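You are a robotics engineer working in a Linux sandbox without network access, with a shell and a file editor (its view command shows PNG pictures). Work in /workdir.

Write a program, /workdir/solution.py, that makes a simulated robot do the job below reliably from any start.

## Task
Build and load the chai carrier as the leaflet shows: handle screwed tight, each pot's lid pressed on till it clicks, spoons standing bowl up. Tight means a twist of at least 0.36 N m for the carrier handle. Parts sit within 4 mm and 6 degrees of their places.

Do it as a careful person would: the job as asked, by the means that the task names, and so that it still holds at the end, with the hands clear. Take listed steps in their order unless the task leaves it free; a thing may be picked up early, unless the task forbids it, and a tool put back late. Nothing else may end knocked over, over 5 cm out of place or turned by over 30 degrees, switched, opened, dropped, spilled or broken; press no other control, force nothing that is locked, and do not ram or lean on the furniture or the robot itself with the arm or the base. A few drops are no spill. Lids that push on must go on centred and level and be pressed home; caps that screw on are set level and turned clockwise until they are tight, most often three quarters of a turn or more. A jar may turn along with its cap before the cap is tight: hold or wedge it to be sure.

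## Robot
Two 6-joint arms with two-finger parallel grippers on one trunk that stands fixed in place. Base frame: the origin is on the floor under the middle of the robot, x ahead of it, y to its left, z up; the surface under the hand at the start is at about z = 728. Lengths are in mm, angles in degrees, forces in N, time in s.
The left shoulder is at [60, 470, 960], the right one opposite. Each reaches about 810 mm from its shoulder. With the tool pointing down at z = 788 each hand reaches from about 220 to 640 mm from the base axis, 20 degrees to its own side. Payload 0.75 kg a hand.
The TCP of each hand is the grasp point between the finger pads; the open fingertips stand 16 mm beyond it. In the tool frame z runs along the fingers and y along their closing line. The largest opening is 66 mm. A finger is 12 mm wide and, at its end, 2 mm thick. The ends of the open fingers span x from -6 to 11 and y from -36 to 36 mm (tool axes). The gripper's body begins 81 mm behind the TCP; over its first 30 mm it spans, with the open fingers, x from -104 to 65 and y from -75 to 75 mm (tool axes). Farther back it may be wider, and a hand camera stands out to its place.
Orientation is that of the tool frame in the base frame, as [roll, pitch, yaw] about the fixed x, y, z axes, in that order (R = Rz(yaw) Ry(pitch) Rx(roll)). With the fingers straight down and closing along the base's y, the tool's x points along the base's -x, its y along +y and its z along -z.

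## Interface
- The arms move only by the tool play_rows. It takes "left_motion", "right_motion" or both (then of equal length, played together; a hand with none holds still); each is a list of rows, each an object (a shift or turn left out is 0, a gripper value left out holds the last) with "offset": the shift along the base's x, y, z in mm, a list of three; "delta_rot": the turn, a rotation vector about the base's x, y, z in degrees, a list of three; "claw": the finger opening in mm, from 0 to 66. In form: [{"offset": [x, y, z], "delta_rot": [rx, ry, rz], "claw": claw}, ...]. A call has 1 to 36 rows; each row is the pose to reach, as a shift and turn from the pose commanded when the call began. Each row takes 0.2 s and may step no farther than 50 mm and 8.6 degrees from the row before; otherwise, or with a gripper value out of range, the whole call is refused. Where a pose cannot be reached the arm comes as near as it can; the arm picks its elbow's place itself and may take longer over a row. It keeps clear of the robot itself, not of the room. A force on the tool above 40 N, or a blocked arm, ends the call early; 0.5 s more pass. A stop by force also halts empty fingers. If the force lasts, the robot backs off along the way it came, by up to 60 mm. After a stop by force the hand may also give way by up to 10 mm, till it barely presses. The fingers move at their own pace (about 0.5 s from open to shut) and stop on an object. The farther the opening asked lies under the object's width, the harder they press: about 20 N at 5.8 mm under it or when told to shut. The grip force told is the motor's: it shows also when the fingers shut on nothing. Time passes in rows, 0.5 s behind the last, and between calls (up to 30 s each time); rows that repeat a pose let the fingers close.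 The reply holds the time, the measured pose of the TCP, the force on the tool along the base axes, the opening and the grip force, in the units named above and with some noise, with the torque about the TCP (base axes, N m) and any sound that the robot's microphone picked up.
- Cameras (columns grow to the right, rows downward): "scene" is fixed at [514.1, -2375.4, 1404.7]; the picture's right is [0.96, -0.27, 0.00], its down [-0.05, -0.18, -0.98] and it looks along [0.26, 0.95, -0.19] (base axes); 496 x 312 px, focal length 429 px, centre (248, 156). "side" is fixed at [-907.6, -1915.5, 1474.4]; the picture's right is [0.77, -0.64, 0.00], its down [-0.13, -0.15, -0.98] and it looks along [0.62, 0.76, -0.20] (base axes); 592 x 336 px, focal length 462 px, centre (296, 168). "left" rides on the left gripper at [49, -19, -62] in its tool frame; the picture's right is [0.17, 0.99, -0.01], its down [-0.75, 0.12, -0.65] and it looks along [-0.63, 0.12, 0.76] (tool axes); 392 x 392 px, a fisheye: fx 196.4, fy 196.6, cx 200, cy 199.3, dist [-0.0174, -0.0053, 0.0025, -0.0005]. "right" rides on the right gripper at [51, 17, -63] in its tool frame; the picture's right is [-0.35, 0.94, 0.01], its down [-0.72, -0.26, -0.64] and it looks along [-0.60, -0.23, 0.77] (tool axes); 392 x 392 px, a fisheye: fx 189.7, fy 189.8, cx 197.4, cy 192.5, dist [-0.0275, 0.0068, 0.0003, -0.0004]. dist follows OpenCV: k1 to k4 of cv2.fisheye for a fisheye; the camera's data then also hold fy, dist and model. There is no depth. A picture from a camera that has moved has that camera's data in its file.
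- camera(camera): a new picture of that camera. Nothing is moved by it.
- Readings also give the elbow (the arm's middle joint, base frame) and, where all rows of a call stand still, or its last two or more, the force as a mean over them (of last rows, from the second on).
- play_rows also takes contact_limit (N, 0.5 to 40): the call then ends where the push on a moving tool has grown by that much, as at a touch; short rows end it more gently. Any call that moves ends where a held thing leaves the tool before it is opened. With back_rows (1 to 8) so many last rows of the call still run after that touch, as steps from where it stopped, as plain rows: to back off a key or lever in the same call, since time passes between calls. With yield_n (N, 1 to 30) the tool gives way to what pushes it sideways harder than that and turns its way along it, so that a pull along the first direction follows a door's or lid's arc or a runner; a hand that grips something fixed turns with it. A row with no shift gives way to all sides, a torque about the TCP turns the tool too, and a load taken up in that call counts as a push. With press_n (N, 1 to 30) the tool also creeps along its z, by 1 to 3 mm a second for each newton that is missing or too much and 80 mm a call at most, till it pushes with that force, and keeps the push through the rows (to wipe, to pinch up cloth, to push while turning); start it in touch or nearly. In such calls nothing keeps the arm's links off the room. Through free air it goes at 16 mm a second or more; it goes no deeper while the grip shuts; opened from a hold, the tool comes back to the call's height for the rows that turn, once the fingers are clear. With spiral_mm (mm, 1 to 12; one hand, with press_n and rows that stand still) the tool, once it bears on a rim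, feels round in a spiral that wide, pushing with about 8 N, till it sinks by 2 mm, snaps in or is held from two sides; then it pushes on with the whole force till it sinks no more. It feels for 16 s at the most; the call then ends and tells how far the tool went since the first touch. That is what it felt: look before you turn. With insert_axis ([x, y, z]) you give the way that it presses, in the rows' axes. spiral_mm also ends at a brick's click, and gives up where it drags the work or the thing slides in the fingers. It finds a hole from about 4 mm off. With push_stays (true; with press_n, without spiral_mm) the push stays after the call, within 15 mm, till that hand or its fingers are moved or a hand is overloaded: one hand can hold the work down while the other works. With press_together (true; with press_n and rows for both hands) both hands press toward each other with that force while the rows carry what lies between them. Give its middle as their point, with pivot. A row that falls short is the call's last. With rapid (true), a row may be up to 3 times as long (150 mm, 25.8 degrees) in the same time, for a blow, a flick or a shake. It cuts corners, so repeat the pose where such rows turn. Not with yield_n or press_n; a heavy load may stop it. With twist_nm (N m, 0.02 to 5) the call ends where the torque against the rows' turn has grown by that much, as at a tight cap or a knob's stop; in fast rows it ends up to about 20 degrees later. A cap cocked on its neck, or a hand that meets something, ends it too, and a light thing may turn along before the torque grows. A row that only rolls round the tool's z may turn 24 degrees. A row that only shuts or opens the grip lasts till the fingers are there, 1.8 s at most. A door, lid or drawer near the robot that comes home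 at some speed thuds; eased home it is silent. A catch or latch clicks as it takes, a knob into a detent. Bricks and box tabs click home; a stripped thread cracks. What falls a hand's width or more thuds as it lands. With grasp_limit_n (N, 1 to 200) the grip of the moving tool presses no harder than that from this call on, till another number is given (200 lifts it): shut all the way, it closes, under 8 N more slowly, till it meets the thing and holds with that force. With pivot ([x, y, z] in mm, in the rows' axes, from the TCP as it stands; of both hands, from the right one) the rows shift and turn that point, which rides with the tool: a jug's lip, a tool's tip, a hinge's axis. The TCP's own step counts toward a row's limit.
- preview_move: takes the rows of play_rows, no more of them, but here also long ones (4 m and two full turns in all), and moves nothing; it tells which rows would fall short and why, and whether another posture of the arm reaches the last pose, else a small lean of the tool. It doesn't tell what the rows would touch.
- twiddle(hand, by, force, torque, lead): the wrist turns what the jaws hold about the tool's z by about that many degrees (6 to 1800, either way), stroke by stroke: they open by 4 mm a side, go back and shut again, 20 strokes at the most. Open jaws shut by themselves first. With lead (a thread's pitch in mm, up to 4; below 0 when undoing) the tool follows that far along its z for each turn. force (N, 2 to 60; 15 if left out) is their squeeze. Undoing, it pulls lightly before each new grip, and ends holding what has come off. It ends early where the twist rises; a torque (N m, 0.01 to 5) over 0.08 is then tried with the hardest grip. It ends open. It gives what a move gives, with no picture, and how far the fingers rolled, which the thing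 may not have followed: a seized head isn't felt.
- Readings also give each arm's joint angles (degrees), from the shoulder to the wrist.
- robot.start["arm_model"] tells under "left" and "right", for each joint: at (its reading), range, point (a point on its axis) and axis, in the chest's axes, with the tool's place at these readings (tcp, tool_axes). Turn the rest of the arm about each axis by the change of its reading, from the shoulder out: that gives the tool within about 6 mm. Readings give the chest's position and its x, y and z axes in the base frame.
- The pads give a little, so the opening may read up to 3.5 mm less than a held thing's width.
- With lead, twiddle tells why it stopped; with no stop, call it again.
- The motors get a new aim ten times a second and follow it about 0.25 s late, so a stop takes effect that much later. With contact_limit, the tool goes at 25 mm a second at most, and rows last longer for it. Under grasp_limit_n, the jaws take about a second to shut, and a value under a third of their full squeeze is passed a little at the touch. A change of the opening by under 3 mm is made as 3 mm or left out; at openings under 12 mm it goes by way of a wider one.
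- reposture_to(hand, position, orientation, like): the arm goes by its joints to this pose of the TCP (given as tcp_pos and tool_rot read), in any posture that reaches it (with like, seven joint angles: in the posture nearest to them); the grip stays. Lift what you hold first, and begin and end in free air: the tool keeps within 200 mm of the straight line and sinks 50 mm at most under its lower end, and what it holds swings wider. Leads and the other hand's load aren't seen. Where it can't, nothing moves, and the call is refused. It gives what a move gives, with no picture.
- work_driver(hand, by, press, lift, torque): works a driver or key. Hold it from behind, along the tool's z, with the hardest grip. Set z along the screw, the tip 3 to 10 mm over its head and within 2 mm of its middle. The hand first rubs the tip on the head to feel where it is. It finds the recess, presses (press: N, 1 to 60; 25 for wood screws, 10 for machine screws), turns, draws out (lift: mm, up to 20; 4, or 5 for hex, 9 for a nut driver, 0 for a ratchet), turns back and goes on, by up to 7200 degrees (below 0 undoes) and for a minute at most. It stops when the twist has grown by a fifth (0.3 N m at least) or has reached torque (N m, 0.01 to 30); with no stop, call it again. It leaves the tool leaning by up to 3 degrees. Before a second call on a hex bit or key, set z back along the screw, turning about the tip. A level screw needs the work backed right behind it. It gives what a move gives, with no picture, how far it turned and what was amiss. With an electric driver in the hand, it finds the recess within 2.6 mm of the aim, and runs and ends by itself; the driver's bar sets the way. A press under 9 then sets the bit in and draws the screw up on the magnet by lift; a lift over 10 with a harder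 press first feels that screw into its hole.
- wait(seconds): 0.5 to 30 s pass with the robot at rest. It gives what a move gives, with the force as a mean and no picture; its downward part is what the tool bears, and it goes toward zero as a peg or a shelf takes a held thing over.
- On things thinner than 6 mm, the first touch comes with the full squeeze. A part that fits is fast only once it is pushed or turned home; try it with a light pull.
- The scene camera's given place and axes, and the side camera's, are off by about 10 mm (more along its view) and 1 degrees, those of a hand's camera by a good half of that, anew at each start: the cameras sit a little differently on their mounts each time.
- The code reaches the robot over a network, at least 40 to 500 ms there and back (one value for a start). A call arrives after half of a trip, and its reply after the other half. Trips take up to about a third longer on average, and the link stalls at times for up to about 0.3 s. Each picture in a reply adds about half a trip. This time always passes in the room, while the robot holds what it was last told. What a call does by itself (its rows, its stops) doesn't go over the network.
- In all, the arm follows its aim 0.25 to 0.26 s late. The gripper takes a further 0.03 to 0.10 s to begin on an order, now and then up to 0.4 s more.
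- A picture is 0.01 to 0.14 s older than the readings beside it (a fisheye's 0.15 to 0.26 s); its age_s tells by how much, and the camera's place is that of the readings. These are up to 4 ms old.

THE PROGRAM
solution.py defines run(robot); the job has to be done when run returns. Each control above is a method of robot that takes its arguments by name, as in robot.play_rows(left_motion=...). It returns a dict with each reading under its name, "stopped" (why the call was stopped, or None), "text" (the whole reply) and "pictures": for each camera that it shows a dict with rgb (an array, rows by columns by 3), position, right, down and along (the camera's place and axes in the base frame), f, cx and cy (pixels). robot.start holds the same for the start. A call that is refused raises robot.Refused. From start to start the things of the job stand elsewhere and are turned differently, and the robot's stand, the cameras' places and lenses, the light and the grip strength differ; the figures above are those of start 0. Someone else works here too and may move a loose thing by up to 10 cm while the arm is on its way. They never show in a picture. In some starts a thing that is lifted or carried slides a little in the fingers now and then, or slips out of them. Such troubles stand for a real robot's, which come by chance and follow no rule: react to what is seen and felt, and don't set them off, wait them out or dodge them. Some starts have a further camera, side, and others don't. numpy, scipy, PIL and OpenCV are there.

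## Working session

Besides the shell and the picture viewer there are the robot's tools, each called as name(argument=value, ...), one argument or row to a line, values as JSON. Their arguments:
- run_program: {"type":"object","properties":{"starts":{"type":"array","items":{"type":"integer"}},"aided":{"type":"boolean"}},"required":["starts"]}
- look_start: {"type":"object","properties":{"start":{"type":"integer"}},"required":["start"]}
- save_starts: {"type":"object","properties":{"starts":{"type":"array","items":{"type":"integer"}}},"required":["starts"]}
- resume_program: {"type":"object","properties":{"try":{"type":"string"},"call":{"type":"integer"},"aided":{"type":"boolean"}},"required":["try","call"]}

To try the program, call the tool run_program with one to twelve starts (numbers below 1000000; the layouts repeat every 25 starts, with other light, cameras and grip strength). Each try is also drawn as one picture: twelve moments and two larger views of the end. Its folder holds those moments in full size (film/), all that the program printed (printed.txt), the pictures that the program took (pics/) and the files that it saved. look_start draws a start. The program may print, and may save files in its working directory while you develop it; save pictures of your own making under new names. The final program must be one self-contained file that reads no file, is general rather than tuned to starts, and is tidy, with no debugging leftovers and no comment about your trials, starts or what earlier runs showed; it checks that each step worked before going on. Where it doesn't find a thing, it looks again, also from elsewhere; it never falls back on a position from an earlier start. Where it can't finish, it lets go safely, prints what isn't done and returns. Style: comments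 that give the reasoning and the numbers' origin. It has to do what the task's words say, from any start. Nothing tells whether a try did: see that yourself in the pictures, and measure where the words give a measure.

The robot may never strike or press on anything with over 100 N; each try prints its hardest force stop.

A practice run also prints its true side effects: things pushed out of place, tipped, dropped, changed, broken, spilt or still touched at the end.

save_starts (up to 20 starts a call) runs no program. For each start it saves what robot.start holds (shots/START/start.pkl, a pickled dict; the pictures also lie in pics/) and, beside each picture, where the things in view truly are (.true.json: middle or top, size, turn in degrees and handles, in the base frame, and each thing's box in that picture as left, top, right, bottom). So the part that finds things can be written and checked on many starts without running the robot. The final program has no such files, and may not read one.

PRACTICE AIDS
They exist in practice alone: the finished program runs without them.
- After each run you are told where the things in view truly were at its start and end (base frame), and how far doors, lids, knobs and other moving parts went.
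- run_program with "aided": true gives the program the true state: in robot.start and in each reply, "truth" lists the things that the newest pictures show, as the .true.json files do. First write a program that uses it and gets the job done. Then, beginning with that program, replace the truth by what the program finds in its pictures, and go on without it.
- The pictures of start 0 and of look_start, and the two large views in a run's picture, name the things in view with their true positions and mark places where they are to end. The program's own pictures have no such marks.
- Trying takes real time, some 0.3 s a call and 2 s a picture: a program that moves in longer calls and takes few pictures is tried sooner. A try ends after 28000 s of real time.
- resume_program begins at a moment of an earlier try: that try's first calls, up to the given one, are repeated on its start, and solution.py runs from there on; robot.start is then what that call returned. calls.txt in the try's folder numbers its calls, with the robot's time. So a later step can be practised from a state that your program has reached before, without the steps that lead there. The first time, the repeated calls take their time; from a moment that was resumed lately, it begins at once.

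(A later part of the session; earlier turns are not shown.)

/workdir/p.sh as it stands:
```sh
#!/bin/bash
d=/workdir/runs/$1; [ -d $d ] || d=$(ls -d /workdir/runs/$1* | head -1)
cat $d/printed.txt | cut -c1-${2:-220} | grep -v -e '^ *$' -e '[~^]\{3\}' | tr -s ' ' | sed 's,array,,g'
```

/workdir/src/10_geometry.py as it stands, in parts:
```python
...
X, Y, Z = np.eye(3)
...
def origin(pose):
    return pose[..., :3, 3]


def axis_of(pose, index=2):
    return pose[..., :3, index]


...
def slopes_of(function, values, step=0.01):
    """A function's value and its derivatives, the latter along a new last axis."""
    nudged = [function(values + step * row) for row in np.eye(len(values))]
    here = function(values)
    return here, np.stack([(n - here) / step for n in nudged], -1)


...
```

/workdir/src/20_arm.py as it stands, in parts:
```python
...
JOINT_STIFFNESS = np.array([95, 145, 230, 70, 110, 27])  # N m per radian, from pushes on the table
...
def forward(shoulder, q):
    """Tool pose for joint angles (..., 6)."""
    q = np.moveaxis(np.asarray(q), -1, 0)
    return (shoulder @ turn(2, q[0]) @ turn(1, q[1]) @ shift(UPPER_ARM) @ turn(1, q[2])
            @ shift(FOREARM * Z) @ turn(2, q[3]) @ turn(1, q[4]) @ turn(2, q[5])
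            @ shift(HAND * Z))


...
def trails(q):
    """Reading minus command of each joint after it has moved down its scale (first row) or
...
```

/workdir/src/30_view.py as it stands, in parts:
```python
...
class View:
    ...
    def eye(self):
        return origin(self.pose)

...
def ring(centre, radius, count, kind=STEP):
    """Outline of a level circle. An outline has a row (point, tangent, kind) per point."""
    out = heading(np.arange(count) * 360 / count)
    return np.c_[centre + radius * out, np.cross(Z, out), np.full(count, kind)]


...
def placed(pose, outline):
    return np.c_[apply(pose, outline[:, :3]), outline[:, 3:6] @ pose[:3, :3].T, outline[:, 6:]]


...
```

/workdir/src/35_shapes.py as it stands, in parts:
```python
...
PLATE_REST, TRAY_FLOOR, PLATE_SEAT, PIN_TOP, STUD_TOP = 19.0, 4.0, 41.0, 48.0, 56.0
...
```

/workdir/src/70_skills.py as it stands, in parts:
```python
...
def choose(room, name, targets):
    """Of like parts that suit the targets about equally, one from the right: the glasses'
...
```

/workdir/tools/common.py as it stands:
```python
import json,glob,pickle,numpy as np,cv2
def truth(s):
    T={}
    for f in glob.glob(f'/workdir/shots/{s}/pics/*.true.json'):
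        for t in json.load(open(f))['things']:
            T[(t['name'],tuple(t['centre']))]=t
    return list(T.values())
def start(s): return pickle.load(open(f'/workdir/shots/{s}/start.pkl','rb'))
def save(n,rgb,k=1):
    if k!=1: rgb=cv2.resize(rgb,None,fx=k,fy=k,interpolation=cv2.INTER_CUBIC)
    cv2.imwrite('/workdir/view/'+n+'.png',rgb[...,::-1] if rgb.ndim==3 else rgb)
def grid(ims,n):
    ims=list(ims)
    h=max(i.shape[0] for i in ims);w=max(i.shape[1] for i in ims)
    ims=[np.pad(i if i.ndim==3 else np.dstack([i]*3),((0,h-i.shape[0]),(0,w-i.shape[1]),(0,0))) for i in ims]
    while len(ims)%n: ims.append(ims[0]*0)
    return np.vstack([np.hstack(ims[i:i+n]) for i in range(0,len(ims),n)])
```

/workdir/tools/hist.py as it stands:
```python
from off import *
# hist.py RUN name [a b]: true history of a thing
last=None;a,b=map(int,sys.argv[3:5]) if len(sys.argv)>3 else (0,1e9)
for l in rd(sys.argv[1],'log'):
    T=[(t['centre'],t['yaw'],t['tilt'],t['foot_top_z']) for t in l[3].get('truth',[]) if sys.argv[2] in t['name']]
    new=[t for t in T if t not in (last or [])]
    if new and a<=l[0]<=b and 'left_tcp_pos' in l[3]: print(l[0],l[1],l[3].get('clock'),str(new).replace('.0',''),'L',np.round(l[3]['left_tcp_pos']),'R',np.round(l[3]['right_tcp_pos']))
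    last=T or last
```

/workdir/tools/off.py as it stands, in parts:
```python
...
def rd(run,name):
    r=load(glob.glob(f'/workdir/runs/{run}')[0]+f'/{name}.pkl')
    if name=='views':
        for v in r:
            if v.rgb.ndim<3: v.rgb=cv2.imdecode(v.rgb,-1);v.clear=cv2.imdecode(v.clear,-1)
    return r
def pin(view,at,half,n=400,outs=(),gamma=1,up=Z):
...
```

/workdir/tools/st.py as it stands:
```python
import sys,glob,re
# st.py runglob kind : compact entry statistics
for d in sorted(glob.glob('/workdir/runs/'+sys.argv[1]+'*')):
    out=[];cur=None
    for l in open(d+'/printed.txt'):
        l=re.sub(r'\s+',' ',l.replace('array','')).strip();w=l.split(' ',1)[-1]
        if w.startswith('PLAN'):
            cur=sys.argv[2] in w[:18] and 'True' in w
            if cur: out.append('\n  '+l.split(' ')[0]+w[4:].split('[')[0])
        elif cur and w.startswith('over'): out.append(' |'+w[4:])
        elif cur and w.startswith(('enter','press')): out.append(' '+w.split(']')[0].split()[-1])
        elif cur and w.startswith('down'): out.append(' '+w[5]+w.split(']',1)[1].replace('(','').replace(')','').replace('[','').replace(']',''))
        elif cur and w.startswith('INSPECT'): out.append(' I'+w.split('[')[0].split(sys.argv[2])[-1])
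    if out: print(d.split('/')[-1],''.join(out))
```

```bash
cd /workdir && sed -n 1,178p src/35_shapes.py | grep -n -A32 "class Perforated" ; grep -n -B2 -A14 "WEB_GRIPS" src/60_plan.py | head -80
cat > tools/x.py <<'E'
from off import *
ims=[]
for s in (0,13,14):
    run=f'040_start{s}';V=rd(run,'views');R=[r for r in rd(run,'rec') if r[0]=='peep']
    for r in R[:5]:
        i,P,B=r[3];v=V[i]
        ims.append(pin(v,origin(P),28,300,[placed(P,ring(3*Z,6.5,20)),placed(B,ring(STUD_TOP*Z,4,16))],up=axis_of(v.tool,0),gamma=.7))
save('a',grid(ims,5))
E
cd tools && python3 x.py
```

```text
102:class Perforated(Shape):
103-    """The ring plate: thin, and things show through its holes."""
104-
105-    def outline(self, eye):
106-        away = norm(PLATE_OUTLINE[:, :3] - eye)
107-        return PLATE_OUTLINE[away < max(10 * eye[2], away.min() + 15)]  # seen edge on, its holes would fit any line
108-
109-    def hides(self, points, eye, margin):
110-        crossing = points + (eye - points) * (points[:, 2:] / (points[:, 2:] - eye[2] + 1e-9))
111-        return ((points[:, 2] * eye[2] < -np.abs(eye[2])) & np.all(np.abs(crossing) < [163, 75, 1], 1)
112-                & (cdist(crossing, BIG_HOLES).min(1) > HOLE_RADIUS - margin))
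113-
114-
115-SHAPES = {
116-    "plate": Perforated(boxes=[((-162, 162), (-74, 74), (-3, 0))]),
117-    "base": Shape(lathe((TRAY_FLOOR, STUD_TOP - 0.5, 3.8))
118-                  + [(at + a, at + b, ra, rb) for at in PIN_HOLES
119-                     for a, b, ra, rb in lathe((TRAY_FLOOR, 38, 7), (38, PIN_TOP, 3))]
120-                  + [(at + TRAY_FLOOR * Z, at + 19 * Z, 8.5, 8.5) for at in SPOON_HOLES],
121-                  boxes=[((-165, 165), (-77, 77), (0, 10))]),
122-    "sleeve": Shape(lathe((0, 34, 11)), lines=[ring(34 * Z, 4.6, 10)], spacing=3),
123-    "handle": Shape(lathe((0, 20, 12.3), (20, 26, 12.2, 4.5), (26, BAR_HEIGHT - 8, 4.5))
124-                    + [(x0 * X + BAR_HEIGHT * Z, x1 * X + BAR_HEIGHT * Z, r0, r1)
125-                       for x0, x1, r0, r1 in ((-40, -14, 7, 9.3), (-14, 14, 9.3, 9.3), (14, 40, 9.3, 7))]),
126-    "glass": Shape(lathe((0, 85, 21, 28.5)), spacing=9, see_through=True,
127-                   lines=[ring(85 * Z, 27.7, 44, RIDGE), ring(7 * Z, 20, 16, RIDGE), ring(1 * Z, 20, 20, RIDGE)]),
128-    "pot": Shape(lathe((0, 70, 24.9)), lines=[ring(70 * Z, 22.9, 30)]),
129-    "lid": Shape(lathe((0, 11, 28), (11, 22, 6), (22, 27, 8))),
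130-    "spoon": Shape(lathe((0, 86, 2.7)), ovals=[(102 * Z, np.array([12, 3.5, 18]))],
131-                   lines=[ring(0, 2.7, 40)]),  # its tip is small, but counts much
132-    # Not parts of the carrier: the plate's rest, and the block that the spoons stand in.
133-    "rest": Shape(boxes=[((-95, -83), (-69, 69), (0, 16)), ((83, 95), (-69, 69), (0, 16)),
134-                         ((-84, 84), (-6, 6), (0, 6))]),
47-GRIPS["plate"].costs += (norm(_eyes[:, :2]) / np.maximum(_eyes[:, 2], 1) / 0.45)**2
48-# Once it is on the base, the plate is only pulled or held still, so any web will do.
49:WEB_GRIPS = Grips(*[([x, 0, -1.5], [0, 180], TILTS[:8], 6, 28, 50, 0) for x in (50, 128, -50, -128)],
50-                  *[([0, y, -1.5], [90, 270], TILTS[:8], 6, 48, 66, 0) for y in (40, -40)],
51-                  *[(at, [0, 180], TILTS[:8], 6, 8.5, 30, 1.5) for at in box((50, 128, -50, -128), (70, -70), [-1.5])],
52-                  *[(at, [90, 270], TILTS[:8], 6, 8.5, 30, 2) for at in box((158, -158), (40, -40), [-1.5])])
53-# The turns about its own z under which a thing is the same to take, and the same once placed.
54-ANY_TURN, HALF_TURN = turn(2, np.arange(0, 360, 10)), turn(2, np.array([0, 180]))
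55-ROUND = ("glass", "pot", "lid", "sleeve")
56-BACK = 48.0  # the hand comes and goes along its fingers from this far off
57-# How far a thing is lifted to come free, or lowered to go home: the depth of its seat and more.
58-STROKE = {"glass": 52, "pot": 52, "lid": 25, "sleeve": 66, "spoon": 48, "handle": 30, "plate": 30, "rest": 30}
59-
60-
61-def rate(room, arm, thing, grips, places, obstacles):
62-    """The cost of every grip (last axis) on a thing at each of several poses; infinite
63-    where the hand cannot get there, or cannot come and go freely."""
```

View /workdir/view/a.png

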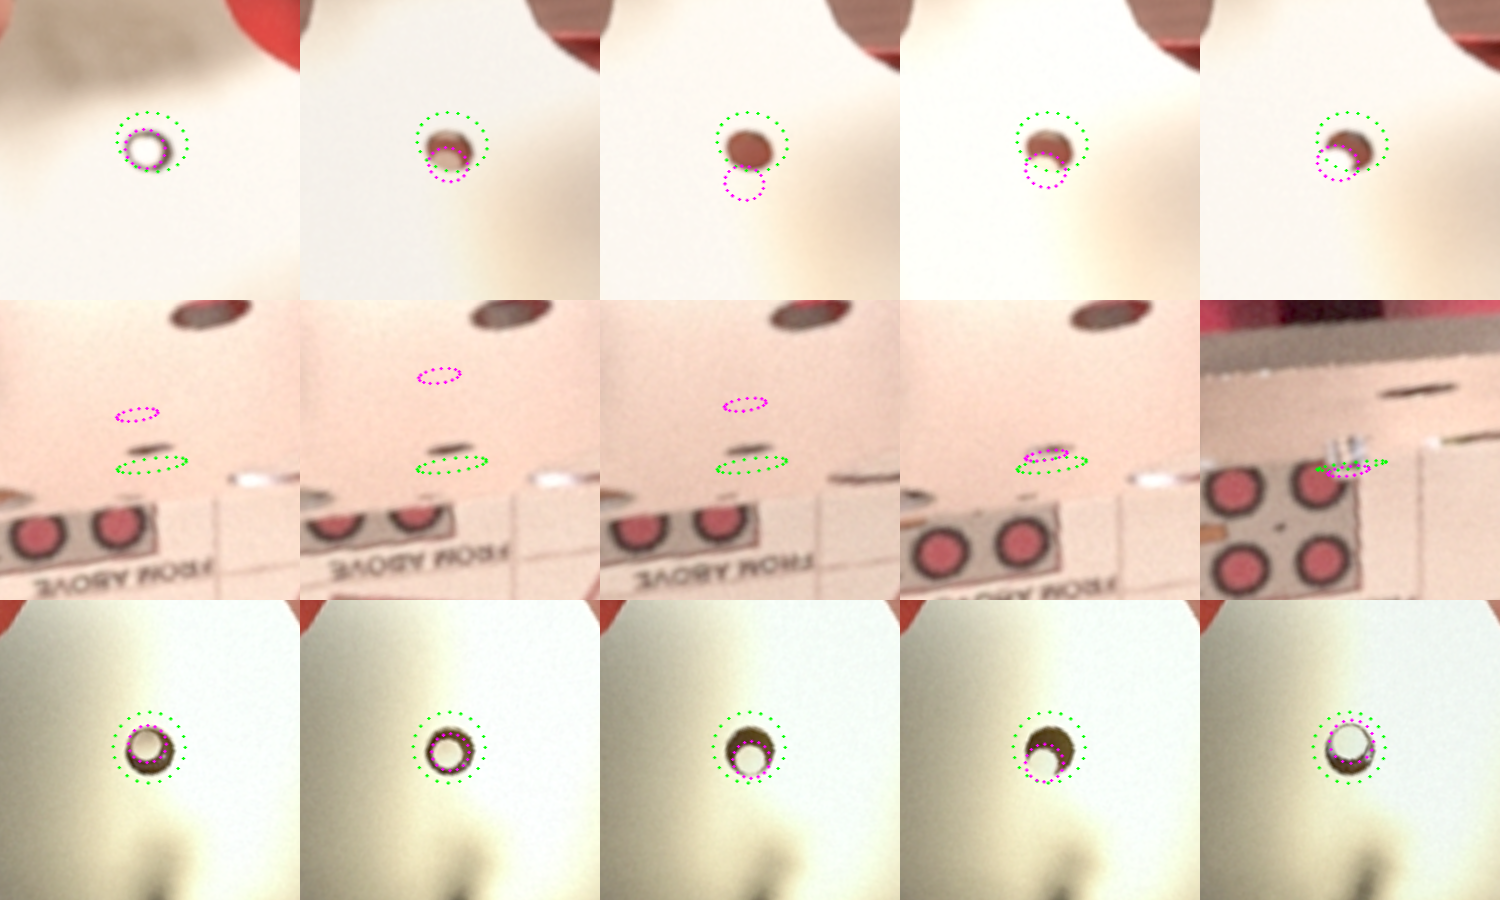

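```bash
cd /workdir && cat > tools/x.py <<'E'
from off import *
import collections,os
D=collections.defaultdict(list)
for run in sorted(glob.glob('/workdir/runs/03[89]_*')+glob.glob('/workdir/runs/040_*')):
    run=os.path.basename(run)
    try: R=rd(run,'rec')
    except Exception: continue
    for r in R:
        if r[0]!='follow': continue
        side,q0,path,q,aim,sense,known,res,held=r[3]
        if not known or res or len(path)<3: continue
        last=path[-1]-path[-2]
        moved=np.abs(path[-1]-q0)>2
        if not moved[1]: continue
        if np.abs(q-path[-1]).max()>1.5: continue
        resid=q-aim-np.choose(sense>0,trails(q))
        slope=slopes_of(lambda q:origin(forward(np.eye(4),q)),q)[1]
        per=np.degrees(np.degrees(-Z@slope)/1000/JOINT_STIFFNESS)
        D[(held or '-').split()[-1],sense[1]>0].append((resid[1],per[1],resid[2] if moved[2] else np.nan,per[2],sense[2]))
for k in sorted(D):
    a=np.array(D[k]);print(k,len(a),'j1 resid',np.median(a[:,0]).round(2),a[:,0].std().round(2),'N',np.median(a[:,0]/a[:,1]).round(2),'j2',[np.nanmedian((a[:,2]/a[:,3])[a[:,4]==s]).round(2) for s in (-1,1)])
E
cd tools && python3 x.py 2>/dev/null; sed -n 25,47p ../src/60_plan.py
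```

```text
('-', np.False_) 1261 j1 resid 0.07 0.32 N 0.43 j2 [np.float64(-0.4), np.float64(-1.45)]
('-', np.True_) 1102 j1 resid -0.0 0.28 N -0.01 j2 [np.float64(0.72), np.float64(-1.95)]
('glass', np.False_) 46 j1 resid 0.01 0.48 N 0.07 j2 [np.float64(-0.62), np.float64(-3.76)]
('glass', np.True_) 41 j1 resid 0.04 0.36 N 0.19 j2 [np.float64(4.95), np.float64(-2.14)]
('handle', np.False_) 8 j1 resid -0.01 0.24 N -0.07 j2 [np.float64(3.58), np.float64(nan)]
('handle', np.True_) 8 j1 resid 0.04 0.18 N 0.2 j2 [np.float64(1.86), np.float64(0.96)]
('lid', np.False_) 20 j1 resid -0.08 0.31 N -0.39 j2 [np.float64(nan), np.float64(-0.82)]
('lid', np.True_) 12 j1 resid 0.07 0.25 N 0.38 j2 [np.float64(0.99), np.float64(-5.11)]
('plate', np.False_) 36 j1 resid 0.34 0.28 N 1.74 j2 [np.float64(nan), np.float64(-1.97)]
('plate', np.True_) 22 j1 resid 0.2 0.32 N 0.83 j2 [np.float64(2.12), np.float64(3.45)]
('pot', np.False_) 21 j1 resid -0.01 0.5 N -0.09 j2 [np.float64(0.91), np.float64(-20.02)]
('pot', np.True_) 18 j1 resid 0.04 0.21 N 0.21 j2 [np.float64(4.9), np.float64(-1.35)]
('rest', np.False_) 44 j1 resid -0.01 0.4 N -0.03 j2 [np.float64(nan), np.float64(0.07)]
('rest', np.True_) 42 j1 resid 0.04 0.35 N 0.19 j2 [np.float64(2.58), np.float64(-0.81)]
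('sleeve', np.False_) 28 j1 resid -0.06 0.23 N -0.29 j2 [np.float64(nan), np.float64(nan)]
('sleeve', np.True_) 28 j1 resid 0.03 0.23 N 0.12 j2 [np.float64(2.7), np.float64(-1.54)]
('spoon', np.False_) 14 j1 resid -0.22 0.15 N -1.76 j2 [np.float64(0.34), np.float64(nan)]
('spoon', np.True_) 22 j1 resid -0.14 0.16 N -0.7 j2 [np.float64(3.89), np.float64(1.63)]
    "sleeve": Grips((26 * Z, [0], TILTS, 3, 22, 40, 0)),
    # A spoon is held by its stem: its rounded bowl would swivel between the pads. Steep
    # fingers have to pass the bowl's flat faces; slanting ones reach under it from any side.
    "spoon": Grips((77 * Z, [0], TILTS, 10, 6, 22, 0), (67 * Z, np.arange(15, 180, 15), TILTS[6:], 10, 6, 22, 0.3),
                   (67 * Z, [90], np.arange(42, 127, 7), 14, 6, 22, 1)),
    # The handle by its stem where it balances, by its bar from above, or, as it lies, across its bar.
    "handle": Grips(*[(z * Z, [90], np.arange(35, 127, 7), 10, 8, 26, cost) for z, cost in ((62, 0.2), (74, 0), (86, 0.1))],
                    (70 * Z, [70, 110], np.arange(42, 127, 14), 11.5, 8, 20, 0.8),
                    (92 * Z, [60, 68, 112, 120], np.arange(56, 99, 7), 11.5, 8, 20, 1.2),
                    (105 * Z, [90], np.arange(76, 127, 14), 10, 8, 26, 1),
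                    (BAR_HEIGHT * Z, [0], TILTS[:4], 4, 18.5, 40, 0),
                    *[([x, 0, BAR_HEIGHT], np.arange(48, 133, 7), [90], 9, 17, 31, 1, 90) for x in (20, -20)]),
    # The plate is held by a web between two holes near its middle; farther out it twists free.
    "plate": Grips(([50, 0, -1.5], [0, 180], np.arange(0, 43, 2), 6, 28, 50, 0.3),
                   ([0, 40, -1.5], [90, 270], np.arange(0, 43, 2), 6, 48, 66, 0)),
    "rest": Grips(*[([89, y, 10], [90, 270], TILTS[:8], 9, 12, 34, abs(y) / 100) for y in (45, 24, -24, -45)]),
}
# A camera that looks straight along a pot cannot tell its lean, nor see a spoon's tip.
for _kind, _aside, _cost in (("pot", 33, 1.5), ("spoon", 33, 0.7)):
    GRIPS[_kind].costs += _cost * (norm(apply(GRIPS[_kind].poses, [[50, 0, -62]])[:, 0, :2]) < _aside)
# The camera has to look down through the plate's middle hole, to see the stud.
_eyes = apply(GRIPS["plate"].poses, [[50, 0, -62]])[:, 0]
GRIPS["plate"].costs += (norm(_eyes[:, :2]) / np.maximum(_eyes[:, 2], 1) / 0.45)**2
```

```bash
cd /workdir && grep -n "PIN_HOLES =\|PLATE_OUTLINE =" -A3 src/*.py | head -20; cat > tools/x.py <<'E'
from off import *
for s,a,b in ((12,146,166),(21,128,142),(24,128,143),(13,142,165)):
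    run=f'040_start{s}';L=rd(run,'log');print('==',s)
    for n,name,kw,r in L:
        if a<=n<=b:
            T=[t for t in r['truth'] if t['name'].endswith('ring plate')]
            sd=[x for x in ('left','right') if r[x+'_grip_force']>5]
            if not sd: continue
            sd=sd[0]
            print(n,name[:6],len(kw.get(sd+'_motion',[])),r[sd+'_tcp_pos'],r[sd+'_wrist_force'],r[sd+'_gripper_width'],r[sd+'_grip_force'],[(t['centre'],t['tilt']) for t in T])
E
cd tools && python3 x.py; cd ..; for s in 0 12 21 24 13 8 14 7; do ./p.sh 040_start$s | grep "PLAN plate"; done
```

```text
src/35_shapes.py:90:PIN_HOLES = box((-89, 89), [0], [0])
src/35_shapes.py-91-SPOON_HOLES = box([0], (58, -58), [0])
src/35_shapes.py-92-HOLE_RADIUS = 25.7
src/35_shapes.py:93:PLATE_OUTLINE = np.vstack([ring(c, HOLE_RADIUS, 28) for c in BIG_HOLES]
src/35_shapes.py-94-                          + [ring(c, 3.9, 8) for c in (*PIN_HOLES, 0 * Z)]
src/35_shapes.py-95-                          + [ring(c, 3.4, 8) for c in SPOON_HOLES] + [rectangle(162.2, 74.2, 0)])
src/35_shapes.py-96-# Heights above the table: the plate's top on its wooden rest, and the parts of the carrier.
== 12
146 play_r 20 [548.9, 65.0, 797.2] [-1.7, -0.7, 3.8] 27.3 20.1 [([555.0, 9.0, 781.0], 7)]
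[118/44] PLAN plate left True 2.4 12.0 12.0 [ 0. 43.7 3.8] [553.4 33.1 764.4]
[136/48] PLAN plate left True 2.75 18.0 18.0 [-54.2 0. 3.4] [552.7 10.3 761.2]
[114/44] PLAN plate right True 3.7 24.0 24.0 [54.7 -0. 3. ] [594.2 -45. 754.6]
[114/44] PLAN plate right True 3.58 26.0 26.0 [54.9 -0. 2.8] [567. -21.2 763.1]
[132/48] PLAN plate left True 108.23 36.0 36.0 [ -0. -41.5 4.8] [610.6 32.7 771.7]
[118/44] PLAN plate right True 1.56 14.0 14.0 [ 0. 43.9 3.7] [543.7 -40.6 767. ]
[178/57] PLAN plate right True 2.55 18.0 18.0 [ -0. -44.2 3.4] [560.5 -4.6 762. ]
[118/44] PLAN plate right True 0.72 4.0 4.0 [ 0. 42.9 4.3] [ 483.3 -113.7 759.3]Traceback (most recent call last):
  File "/workdir/tools/x.py", line 7, in <module>
    sd=[x for x in ('left','right') if r[x+'_grip_force']>5]
                                       ~^^^^^^^^^^^^^^^^^
KeyError: 'left_grip_force'
```

```bash
cd /workdir/tools && sed -i "s/r\[x+'_grip_force'\]>5/r.get(x+'_grip_force',0)>5/" x.py && python3 x.py
```

```text
== 12
146 play_r 20 [548.9, 65.0, 797.2] [-1.7, -0.7, 3.8] 27.3 20.1 [([555.0, 9.0, 781.0], 7)]
148 play_r 5 [550.0, 65.9, 794.1] [20.2, -11.9, -9.2] 27.3 19.8 [([555.0, 8.0, 779.0], 6)]
149 repost 0 [549.9, 65.8, 795.1] [20.1, -12.8, -10.2] 27.3 20.3 [([555.0, 8.0, 780.0], 6)]
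151 play_r 3 [551.7, 67.5, 788.8] [18.4, -11.6, -10.1] 27.3 20.5 [([555.0, 9.0, 776.0], 4)]
152 play_r 2 [552.0, 67.4, 791.0] [19.1, -11.5, -10.8] 27.3 19.8 [([555.0, 8.0, 777.0], 5)]
153 play_r 2 [552.0, 67.4, 791.0] [12.5, -7.8, -11.1] 27.3 19.7 [([555.0, 8.0, 777.0], 5)]
154 play_r 2 [552.5, 67.3, 792.7] [18.5, -11.4, -9.6] 27.3 20.2 [([556.0, 8.0, 778.0], 6)]
155 play_r 2 [552.6, 67.0, 795.0] [-1.9, 1.1, -9.2] 27.3 20.2 [([556.0, 8.0, 779.0], 7)]
157 play_r 2 [552.3, 67.1, 787.8] [-12.7, 7.1, 3.4] 27.3 19.8 [([555.0, 8.0, 772.0], 7)]
158 play_r 2 [553.0, 67.1, 788.0] [0.4, -1.4, -10.2] 27.3 20.5 [([556.0, 8.0, 772.0], 7)]
159 play_r 2 [553.3, 67.0, 789.5] [2.7, -2.6, -9.8] 27.3 20.0 [([556.0, 8.0, 774.0], 7)]
161 play_r 3 [554.6, 66.8, 783.5] [-18.0, 9.4, 4.1] 27.3 19.6 [([557.0, 7.0, 770.0], 5)]
163 play_r 3 [552.3, 67.9, 776.1] [-9.5, 4.0, 2.5] 27.3 19.8 [([555.0, 9.0, 765.0], 2)]
165 play_r 2 [552.6, 66.3, 774.2] [-13.6, 8.7, 5.6] 27.3 20.5 [([556.0, 7.0, 763.0], 1)]
== 21
128 play_r 4 [581.1, -98.9, 790.8] [-8.7, -4.8, -7.5] 27.3 30.8 [([589.0, -46.0, 787.0], 1)]
130 play_r 2 [582.4, -98.8, 787.8] [24.1, 14.6, -6.2] 27.3 31.3 [([590.0, -45.0, 785.0], 0)]
131 play_r 2 [579.0, -100.9, 778.5] [3.0, 0.6, 1.2] 27.3 31.2 [([587.0, -47.0, 775.0], 1)]
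132 play_r 2 [578.1, -100.6, 778.5] [-25.2, -13.5, 0.1] 27.3 31.8 [([586.0, -47.0, 775.0], 1)]
133 play_r 2 [580.2, -99.0, 780.5] [15.1, 7.6, -8.9] 27.3 30.9 [([588.0, -45.0, 777.0], 0)]
134 play_r 2 [581.0, -99.7, 781.2] [6.9, 4.7, -9.7] 27.3 30.9 [([589.0, -46.0, 778.0], 0)]
136 play_r 2 [581.5, -97.8, 775.8] [-26.4, -13.8, 0.6] 27.3 31.3 [([589.0, -44.0, 773.0], 0)]
137 play_r 2 [579.1, -99.4, 775.4] [28.9, 16.8, -8.8] 27.3 30.4 [([588.0, -46.0, 770.0], 3)]
138 play_r 2 [581.4, -98.5, 781.2] [23.6, 14.0, -8.1] 27.3 30.8 [([590.0, -45.0, 776.0], 3)]
139 play_r 2 [580.6, -98.7, 781.5] [-8.5, -5.0, 0.6] 27.3 31.7 [([589.0, -45.0, 776.0], 3)]
141 play_r 4 [581.4, -98.3, 776.2] [-18.1, -11.1, 2.9] 27.3 30.7 [([590.0, -45.0, 771.0], 3)]
== 24
128 play_r 4 [569.7, -72.2, 793.0] [-22.6, -13.2, -0.1] 27.1 32.7 [([573.0, -23.0, 788.0], 1)]
130 play_r 2 [569.4, -72.9, 785.8] [-17.9, -11.4, 1.6] 27.1 33.0 [([573.0, -24.0, 780.0], 1)]
131 play_r 2 [570.7, -71.0, 789.6] [0.3, 0.6, -7.5] 27.1 33.0 [([575.0, -22.0, 784.0], 0)]
132 play_r 2 [571.2, -70.6, 790.5] [15.4, 9.5, -7.6] 27.1 33.3 [([575.0, -21.0, 785.0], 0)]
133 play_r 2 [569.8, -71.5, 787.8] [19.9, 12.1, -8.6] 27.1 33.4 [([574.0, -22.0, 782.0], 0)]
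134 play_r 2 [569.8, -71.5, 787.8] [19.9, 12.3, -10.5] 27.1 32.7 [([574.0, -22.0, 782.0], 0)]
136 play_r 2 [570.7, -70.9, 783.8] [-21.7, -12.1, 2.1] 27.1 32.9 [([575.0, -22.0, 779.0], 1)]
137 play_r 2 [570.2, -71.3, 780.5] [21.4, 13.6, -9.2] 27.1 33.3 [([574.0, -22.0, 775.0], 1)]
138 play_r 2 [570.1, -71.4, 780.5] [14.8, 10.1, -10.2] 27.1 33.1 [([574.0, -22.0, 775.0], 1)]
139 play_r 2 [569.3, -71.3, 784.6] [26.4, 16.9, -9.4] 27.1 32.7 [([573.0, -22.0, 778.0], 3)]
140 play_r 2 [569.1, -71.3, 785.7] [-2.5, -1.5, -8.4] 27.1 33.3 [([573.0, -22.0, 778.0], 4)]
142 play_r 3 [570.7, -70.4, 782.4] [-13.2, -9.3, 1.5] 27.1 33.2 [([575.0, -21.0, 775.0], 4)]
== 13
142 play_r 20 [570.6, 32.8, 797.6] [-20.7, 21.7, 1.0] 47.0 26.4 [([610.0, 28.0, 796.0], 1)]
143 repost 0 [569.8, 33.2, 794.8] [7.0, -9.4, 0.2] 47.0 25.4 [([609.0, 28.0, 794.0], 1)]
145 play_r 4 [572.0, 31.9, 802.1] [15.4, -16.2, -6.5] 47.0 25.9 [([611.0, 28.0, 801.0], 0)]
147 play_r 2 [572.6, 30.7, 801.2] [15.5, -19.0, -4.9] 47.0 25.5 [([612.0, 26.0, 800.0], 0)]
148 play_r 2 [571.5, 30.6, 797.8] [18.8, -19.9, -7.0] 47.0 25.7 [([611.0, 26.0, 797.0], 0)]
149 play_r 2 [570.8, 31.4, 795.1] [20.4, -22.0, -7.2] 47.0 26.2 [([610.0, 27.0, 794.0], 0)]
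150 play_r 2 [571.2, 31.7, 795.7] [14.9, -17.0, -7.5] 47.0 25.9 [([611.0, 27.0, 794.0], 0)]
151 play_r 2 [571.6, 31.7, 796.0] [18.6, -20.3, -8.4] 47.0 26.2 [([611.0, 27.0, 795.0], 0)]
153 play_r 2 [571.6, 31.7, 796.0] [18.5, -18.5, -8.2] 47.0 24.9 [([611.0, 27.0, 795.0], 0)]
154 play_r 2 [572.2, 31.8, 796.2] [19.4, -21.8, -7.5] 47.0 26.3 [([611.0, 27.0, 795.0], 1)]
155 play_r 2 [570.7, 31.2, 794.5] [22.1, -24.3, -8.7] 47.0 26.3 [([610.0, 26.0, 793.0], 0)]
156 play_r 2 [570.4, 33.4, 789.7] [-11.5, 13.5, 1.7] 47.0 26.4 [([610.0, 28.0, 789.0], 1)]
157 play_r 2 [569.8, 32.9, 786.9] [-19.3, 22.0, 1.4] 47.0 26.3 [([609.0, 28.0, 786.0], 1)]
159 play_r 3 [570.6, 32.8, 788.0] [9.3, -8.1, -7.5] 47.0 25.9 [([610.0, 28.0, 780.0], 11)]
161 play_r 3 [570.8, 32.6, 784.7] [-15.9, 19.1, 3.6] 47.0 26.1 [([610.0, 28.0, 777.0], 12)]
```

```bash
cd /workdir && ./p.sh 040_start12 | sed -n '/PLAN plate/,$p' | cut -c1-150 | head -24; cd tools; python3 hist.py 040_start12 "ring plate" 136 150 | cut -c1-200; cd ..; python3 tools/st.py 039 plate | cut -c1-170 | head -50
```

```text
[136/48] PLAN plate left True 2.75 18.0 18.0 [-54.2 0. 3.4] [552.7 10.3 761.2]
[140/49] seen plate 1.89 [ 0.1 0.3 0.2 -0. 0. -0.1]
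[142/49] at [ 0.4 0.1 -0.9 0.1 0.2 -0. ]
[143/49] width 27.3 [ 0.9 0.1 -0.9 0.2 0.2 -0. ]
[145/50] hold plate 0.87 187 [ 1.5 0.1 -1. -0.3 -10.3 -0.1] 27.3
[147/51] hold plate 0.9 217 [ 0.8 0.1 -0.1 0.6 -6.6 0.5] 27.3
[150/52] hold plate 0.9 249 [ 0.9 0. -0.5 0.3 -6. -0.2] 27.3
[156/53] hold plate 0.86 284 [ 1. 0.1 -0.6 0.3 -6.8 0.1] 27.3
[156/53] PEEP [-0.2 -0.1 21.6 0.1 6.7 -0.1] [(([0., 0.]), 37.0, 7)]
[160/54] hold plate 0.87 284 [-0.1 0.1 0. -0. 0. 0.1] 27.3
[160/54] PEEP [-0.6 0.5 16.3 -0.1 6.6 0.1] [(([0., 0.]), 32.0, 7)]
[162/55] hold plate 0.85 286 [-0.2 -0.1 -0. -0.2 1.3 0. ] 27.3
[162/55] PEEP 17 15.51 [ 0.3 1.5 11.9 0.3 5.2 -0.2] [(([1.2, 0.8]), 32.0, 5)]
[164/56] hold plate 0.89 258 [-0.6 0.1 0.6 0. 3.7 -0.2] 27.3
[164/56] PEEP 13 8.21 [-1.3 -0.3 6.5 -0.2 2.1 0. ] [(([-1.2, -0.8]), 36.0, 2)]
[166/57] hold plate 0.88 254 [-0.1 -0. -0. -0. 0.2 -0. ] 27.3
[166/57] PEEP 8 6.26 [ 0. -0.5 5.3 -0.3 1.4 0. ] [(([ 1. , -0.2]), 37.0, 1)]
[168/58] hold plate 0.88 252 [-0.1 0. 0.2 -0. 0.6 0.1] 27.3
[168/58] PEEP 4 5.02 [ 0.3 0.5 4.4 0.5 0.7 -0.3] [(([1.2, 0.8]), 37.0, 1)]
[170/59] hold plate 0.91 249 [-0.1 0. 0.1 -0.1 0.6 -0. ] 27.3
[170/59] PEEP 0 2.99 [ 0.6 0.5 3.2 0.1 -0.1 -0. ] [(([1.2, 0.8]), 38.0, 0)]
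real 374 MB 395 cpu 55
143 play_rows 320.8 [([359, -8, 738], 99, 0, [737, 740])] L [354.  48. 747.] R [ 362. -412. 1010.]
144 play_rows 322.6 [([359, -5, 757], 99, 11, [726, 789])] L [354.  49. 775.] R [ 362. -412. 1010.]
146 play_rows 328.4 [([555, 9, 781], 100, 7, [760, 803])] L [549.  65. 797.] R [ 362. -412. 1010.]
148 play_rows 331.1 [([555, 8, 779], 101, 6, [761, 797])] L [550.  66. 794.] R [ 362. -412. 1010.]
149 reposture_to 332.3 [([555, 8, 780], 101, 6, [760, 799])] L [550.  66. 795.] R [ 362. -412. 1010.]
039_start10 
  [122/46] plate left True 0.75 7.0 7.0  | [-0.8 0.7 1.2] -2.2 -14.4 T 0.2, 1. , 36.0, 2 I 1.96 1.96 0.63 
  [163/55] plate left True 0.31 7.0 7.0 
  [210/64] plate right True 2.23 14.0 14.0 
039_start13 
  [128/46] plate left True 2.25 42.0 42.0  | [0.9 0.4 3.4] -8.8 T  -1.3, -10. , 35.0, 22 I 0.38 0.41 0.89 
  [170/55] plate left True 1.91 35.0 35.0 
  [207/63] plate left True 1.92 21.0 21.0 
  [279/88] plate left True 2.02 35.0 35.0 
  [349/112] plate left True 2.16 0.0 0.0 
  [421/137] plate left True 2.25 0.0 0.0 
039_start23 
  [110/42] plate right True 0.75 7.0 7.0  | [ 0.2 -0. 2.8] -0.4 -6.3 T -0.1, -1. , 19.0, 27 I 1.94 1.93 0.67 
  [157/52] plate right True 0.34 0.0 0.0 
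  [209/61] plate left True 1.32 14.0 14.0 
039_start7 
  [145/59] plate right True 0.64 0.0 0.0  | [-0.3 -0.8 2.7] -0.5 -5.1 F -5.4, 2.2, 29.0, 22 | [-0.4 -0.4 2.6] -3.1 -8.1 T -3.8, -1.6, 27.0, 23 I 0.3 0.38 0.64 
  [207/70] plate right True 0.16 0.0 0.0 
  [241/78] plate right True 0.22 0.0 0.0 
039_start8 
  [111/42] plate right True 1.27 14.0 14.0  | [-0.4 0.4 3.7] -4.1 F -6.9, 3.1, 34.0, 18
  [152/53] plate right True 1.5 14.02 14.0 
  [219/80] plate right True 1.79 21.01 21.0 
  [288/108] plate right True 1.85 14.01 14.0  | [0.2 0.3 2.6] -0.6 -14.7 T -1., 1., 33.0, 5 I 1.97 1.95 0.72 
  [341/118] plate right True 0.41 7.0 7.0 
  [388/127] plate left True 1.0 14.0 14.0 
```

```bash
cd /workdir && cat src/45_find.py | sed -n '/^def refit(/,/^def search/p' | head -70; cat src/90_run.py; sed -n '/^class Plan/,$p' src/60_plan.py; sed -n '/^def free_spots/,/^class Plan/p' src/60_plan.py
```

```text
def refit(thing, views, screens=(), slack=None, about=None, reaches=(6, 4, 3, 2)):
    """Move a copy of a thing onto the edges nearby. Its merit is over 1 if it is there."""
    found = copy.copy(thing)
    found.merit = found.in_view = 0
    views = best_views(thing, views)
    if views:
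        usual = STANDING if lean(thing.pose) < 1 and thing.kind not in ("handle", "spoon") else LYING
        fit = Fit(thing.shape.outline, thing.pose, views, slack or usual, reaches,
                  [screen for screen in screens if screen is not thing],
                  shift(thing.middle if about is None else about))
        found.pose, found.in_view = fit.pose, fit.in_view
        if colour_fits(found, views):  # a glimpse of a small part proves little
            found.merit = fit.share * min(1, fit.in_view / 0.4) / LEAST_SHARE.get(thing.kind, 0.5)
    return found


def refit_widely(thing, views, screens):
    """The same from several starts, since a thin outline may catch on the wrong edge."""
    starts = list(shift(4 * heading(np.arange(0, 360, 72))) @ thing.pose)
    screens = [screen for screen in screens if screen is not thing]
    return max((refit(Thing(thing.name, pose), views, screens) for pose in [thing.pose] + starts),
               key=lambda found: found.merit)


def search(name, views, grid, table, others, ways=1, count=1, yaws=None):
def set_aside(room, arm):
    """Put what is held back where it came from, or else on any free spot."""
    thing = arm.held
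    turns = ANY_TURN if thing.kind in ROUND else HALF_TURN
    spots = arm.taken_from[None]
    if thing.kind not in ("plate", "spoon"):  # these two go nowhere but on their rest or block
        spots = spots[clearance(spots, thing.shape.pieces, room.obstacles()) > 0]
        spots = np.vstack([spots, free_spots(room, thing, room.obstacles())])
    put_down(room, arm, best_place(room, arm, (spots[:, None] @ turns).reshape(-1, 4, 4)))


def set_down_here(room, arm):
    """The last resort: lower what is held till it rests on whatever is below."""
    arm.guess_command()
    arm.fix_command()
    lowest = apply(arm.pose @ arm.in_hand, arm.held.shape.corners)[:, 2].min()
    lower(arm, shift((room.table - lowest) * Z) @ arm.pose)
    release(arm)


def clear_hands(room):
    """Let go of everything without dropping it, and take the hands away."""
    for arm in sorted(room.arms, key=lambda arm: bool(arm.held and arm.held.seat is None)):
        for unload in (set_aside, set_aside, set_down_here, set_down_here):
            try:
                if arm.held and arm.held.seat is None:
                    unload(room, arm)
                elif not room.is_parked(arm):
                    release(arm)
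                room.park(arm)
                break
            except (Trouble, arm.robot.Refused) as trouble:
                print(f"While clearing the {arm.side} hand: {trouble}.")
                room.failed.append(arm.pose)


TRIES = 5


def attempt(robot, room, what, step, *args):
    """Do a step; after trouble, let go, see how things stand now, and try again."""
    for tries in range(TRIES):
        try:
            if tries and room.ground is not None:
                look_again(room, everywhere=tries > 1)
            step(room, *args)
            checkpoint(room)  #DEV
            room.failed = []
            return True
        except (Trouble, robot.Refused) as trouble:
            print(f"Trouble with {what}: {trouble}.")
            note('TROUBLE at', '>'.join(f.name for f in traceback.extract_tb(trouble.__traceback__)[1:]))  #DEV
            room.failed += [arm.pose for arm in room.arms if not room.is_parked(arm)]
            clear_hands(room)
    return False


def run(robot):
    room = Room(robot)
    steps = [("the parts found", prepare)] + STEPS
    room, steps = resume(robot, room, steps)  #DEV
    while steps and attempt(robot, room, *steps[0]):
        steps.pop(0)
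    if len(steps) > 1 and room.homes and attempt(robot, room, *steps[-1]):  # tidy up all the same
        steps.pop()
    clear_hands(room)
    print("Not done: " + "; ".join(step[0] for step in steps) + "." if steps else "The carrier is built and loaded.")
class Plan:
    """The cheapest way for one of the arms to take a thing to one of the targets. Where no
    single grip serves well, it leads to a spot where another grip or arm can take over.
    `later` are the obstacles at the time of placing, if they differ from those now."""
    EXTRA_MOVE = 2.5

    def __init__(self, room, thing, targets, arms=None, later=None, relay=False, grips=None):
        arms, grips = arms or room.arms, grips or GRIPS[thing.kind]
        # What is built in cannot be turned end for end.
        alike = HALF_TURN[:1] if thing.seat is not None else ANY_TURN if thing.kind in ROUND else HALF_TURN

        def costs(places, obstacles=room.obstacles([thing])):  # by place, then by arm and grip
            rates = [rate(room, arm, thing, grips, places.reshape(-1, 4, 4), obstacles) + grips.costs / 2 for arm in arms]
            return np.hstack(rates).reshape(*places.shape[:-2], -1)

        self.thing = thing
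        taking, placing = costs(thing.pose @ alike), costs(targets) if later is None else costs(targets, later)
        self.cost, self.final = (taking.min(0) + placing.min(0)).min(), True
        if relay and self.cost > 2 * self.EXTRA_MOVE and taking.min() < np.inf:
            spots = free_spots(room, thing, room.obstacles([thing]))[:, None] @ alike[::2 if thing.kind in ROUND else 1]
            if len(spots):
                passing = np.array([costs(spot) for spot in spots])
                best = passing.min(1)
                onward = (best + placing.min(0)).min(1) + self.EXTRA_MOVE
                onward = np.minimum(onward, ((best[:, None] + best).min(2) + onward).min(1) + self.EXTRA_MOVE)
                total = (best + taking.min(0)).min(1) + onward
                if total.min() < self.cost:
                    self.cost, self.final = total.min(), False
                    targets, placing = spots[total.argmin()], passing[total.argmin()]
        choice = (taking.min(0) + placing.min(0)).argmin()
        side, i = divmod(choice, len(grips.poses))
        turned = alike[taking[:, choice].argmin()]
        self.grip, self.target = turned @ grips.poses[i], targets[placing[:, choice].argmin()] @ inv(turned)
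        self.arm, self.width, self.opening = arms[side], grips.widths[i], grips.openings[i]


def free_spots(room, thing, obstacles, least_gap=10):
    """Poses in which a thing can be put down for a while, apart from everything else. Only
    the ground between the parts as first seen is known to be bare table."""
    if thing.stands_in_hole:  # it is just turned where it stands
        return thing.pose @ ANY_TURN[1:18:2]
    pose, _, period = RESTS[thing.kind][0]
    pose = shift(-apply(pose, thing.shape.middle) * [1, 1, 0]) @ pose
    axes = shift(room.centre) @ turn(2, bearing(axis_of(room.one("base").pose, 0)))
    x, y, yaw = combos(range(-400, 480, 16), range(-96, 330, 16), np.arange(0, period or 1, period / 12 or 1))
    poses = axes @ shift(np.c_[x, y, 0 * x]) @ turn(2, yaw) @ pose
    beyond = (apply(poses, thing.shape.corners)[..., :2] @ room.ground[:, :2].T).max(1) + room.ground[:, 2]
    gap = np.minimum(clearance(poses, thing.shape.pieces, obstacles), 20 - beyond.max(1))
    spacing = np.clip(np.sqrt(np.sum(gap > least_gap)), 8, 40) * (2 if period == 360 else 1)  # a few hundred at most
    found = []
    while gap.max() > least_gap:
        best = gap.argmax()
        found.append(poses[best])
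        gap[(yaw == yaw[best]) & (np.hypot(x - x[best], y - y[best]) < spacing)] = 0
    if thing.kind == "sleeve":  # small enough to stand between the holes of the ring plate
        found += list(room.one("plate").pose @ shift(box([0], (29, -29), [0])))
    return np.reshape(found, (-1, 4, 4))


class Plan:
```

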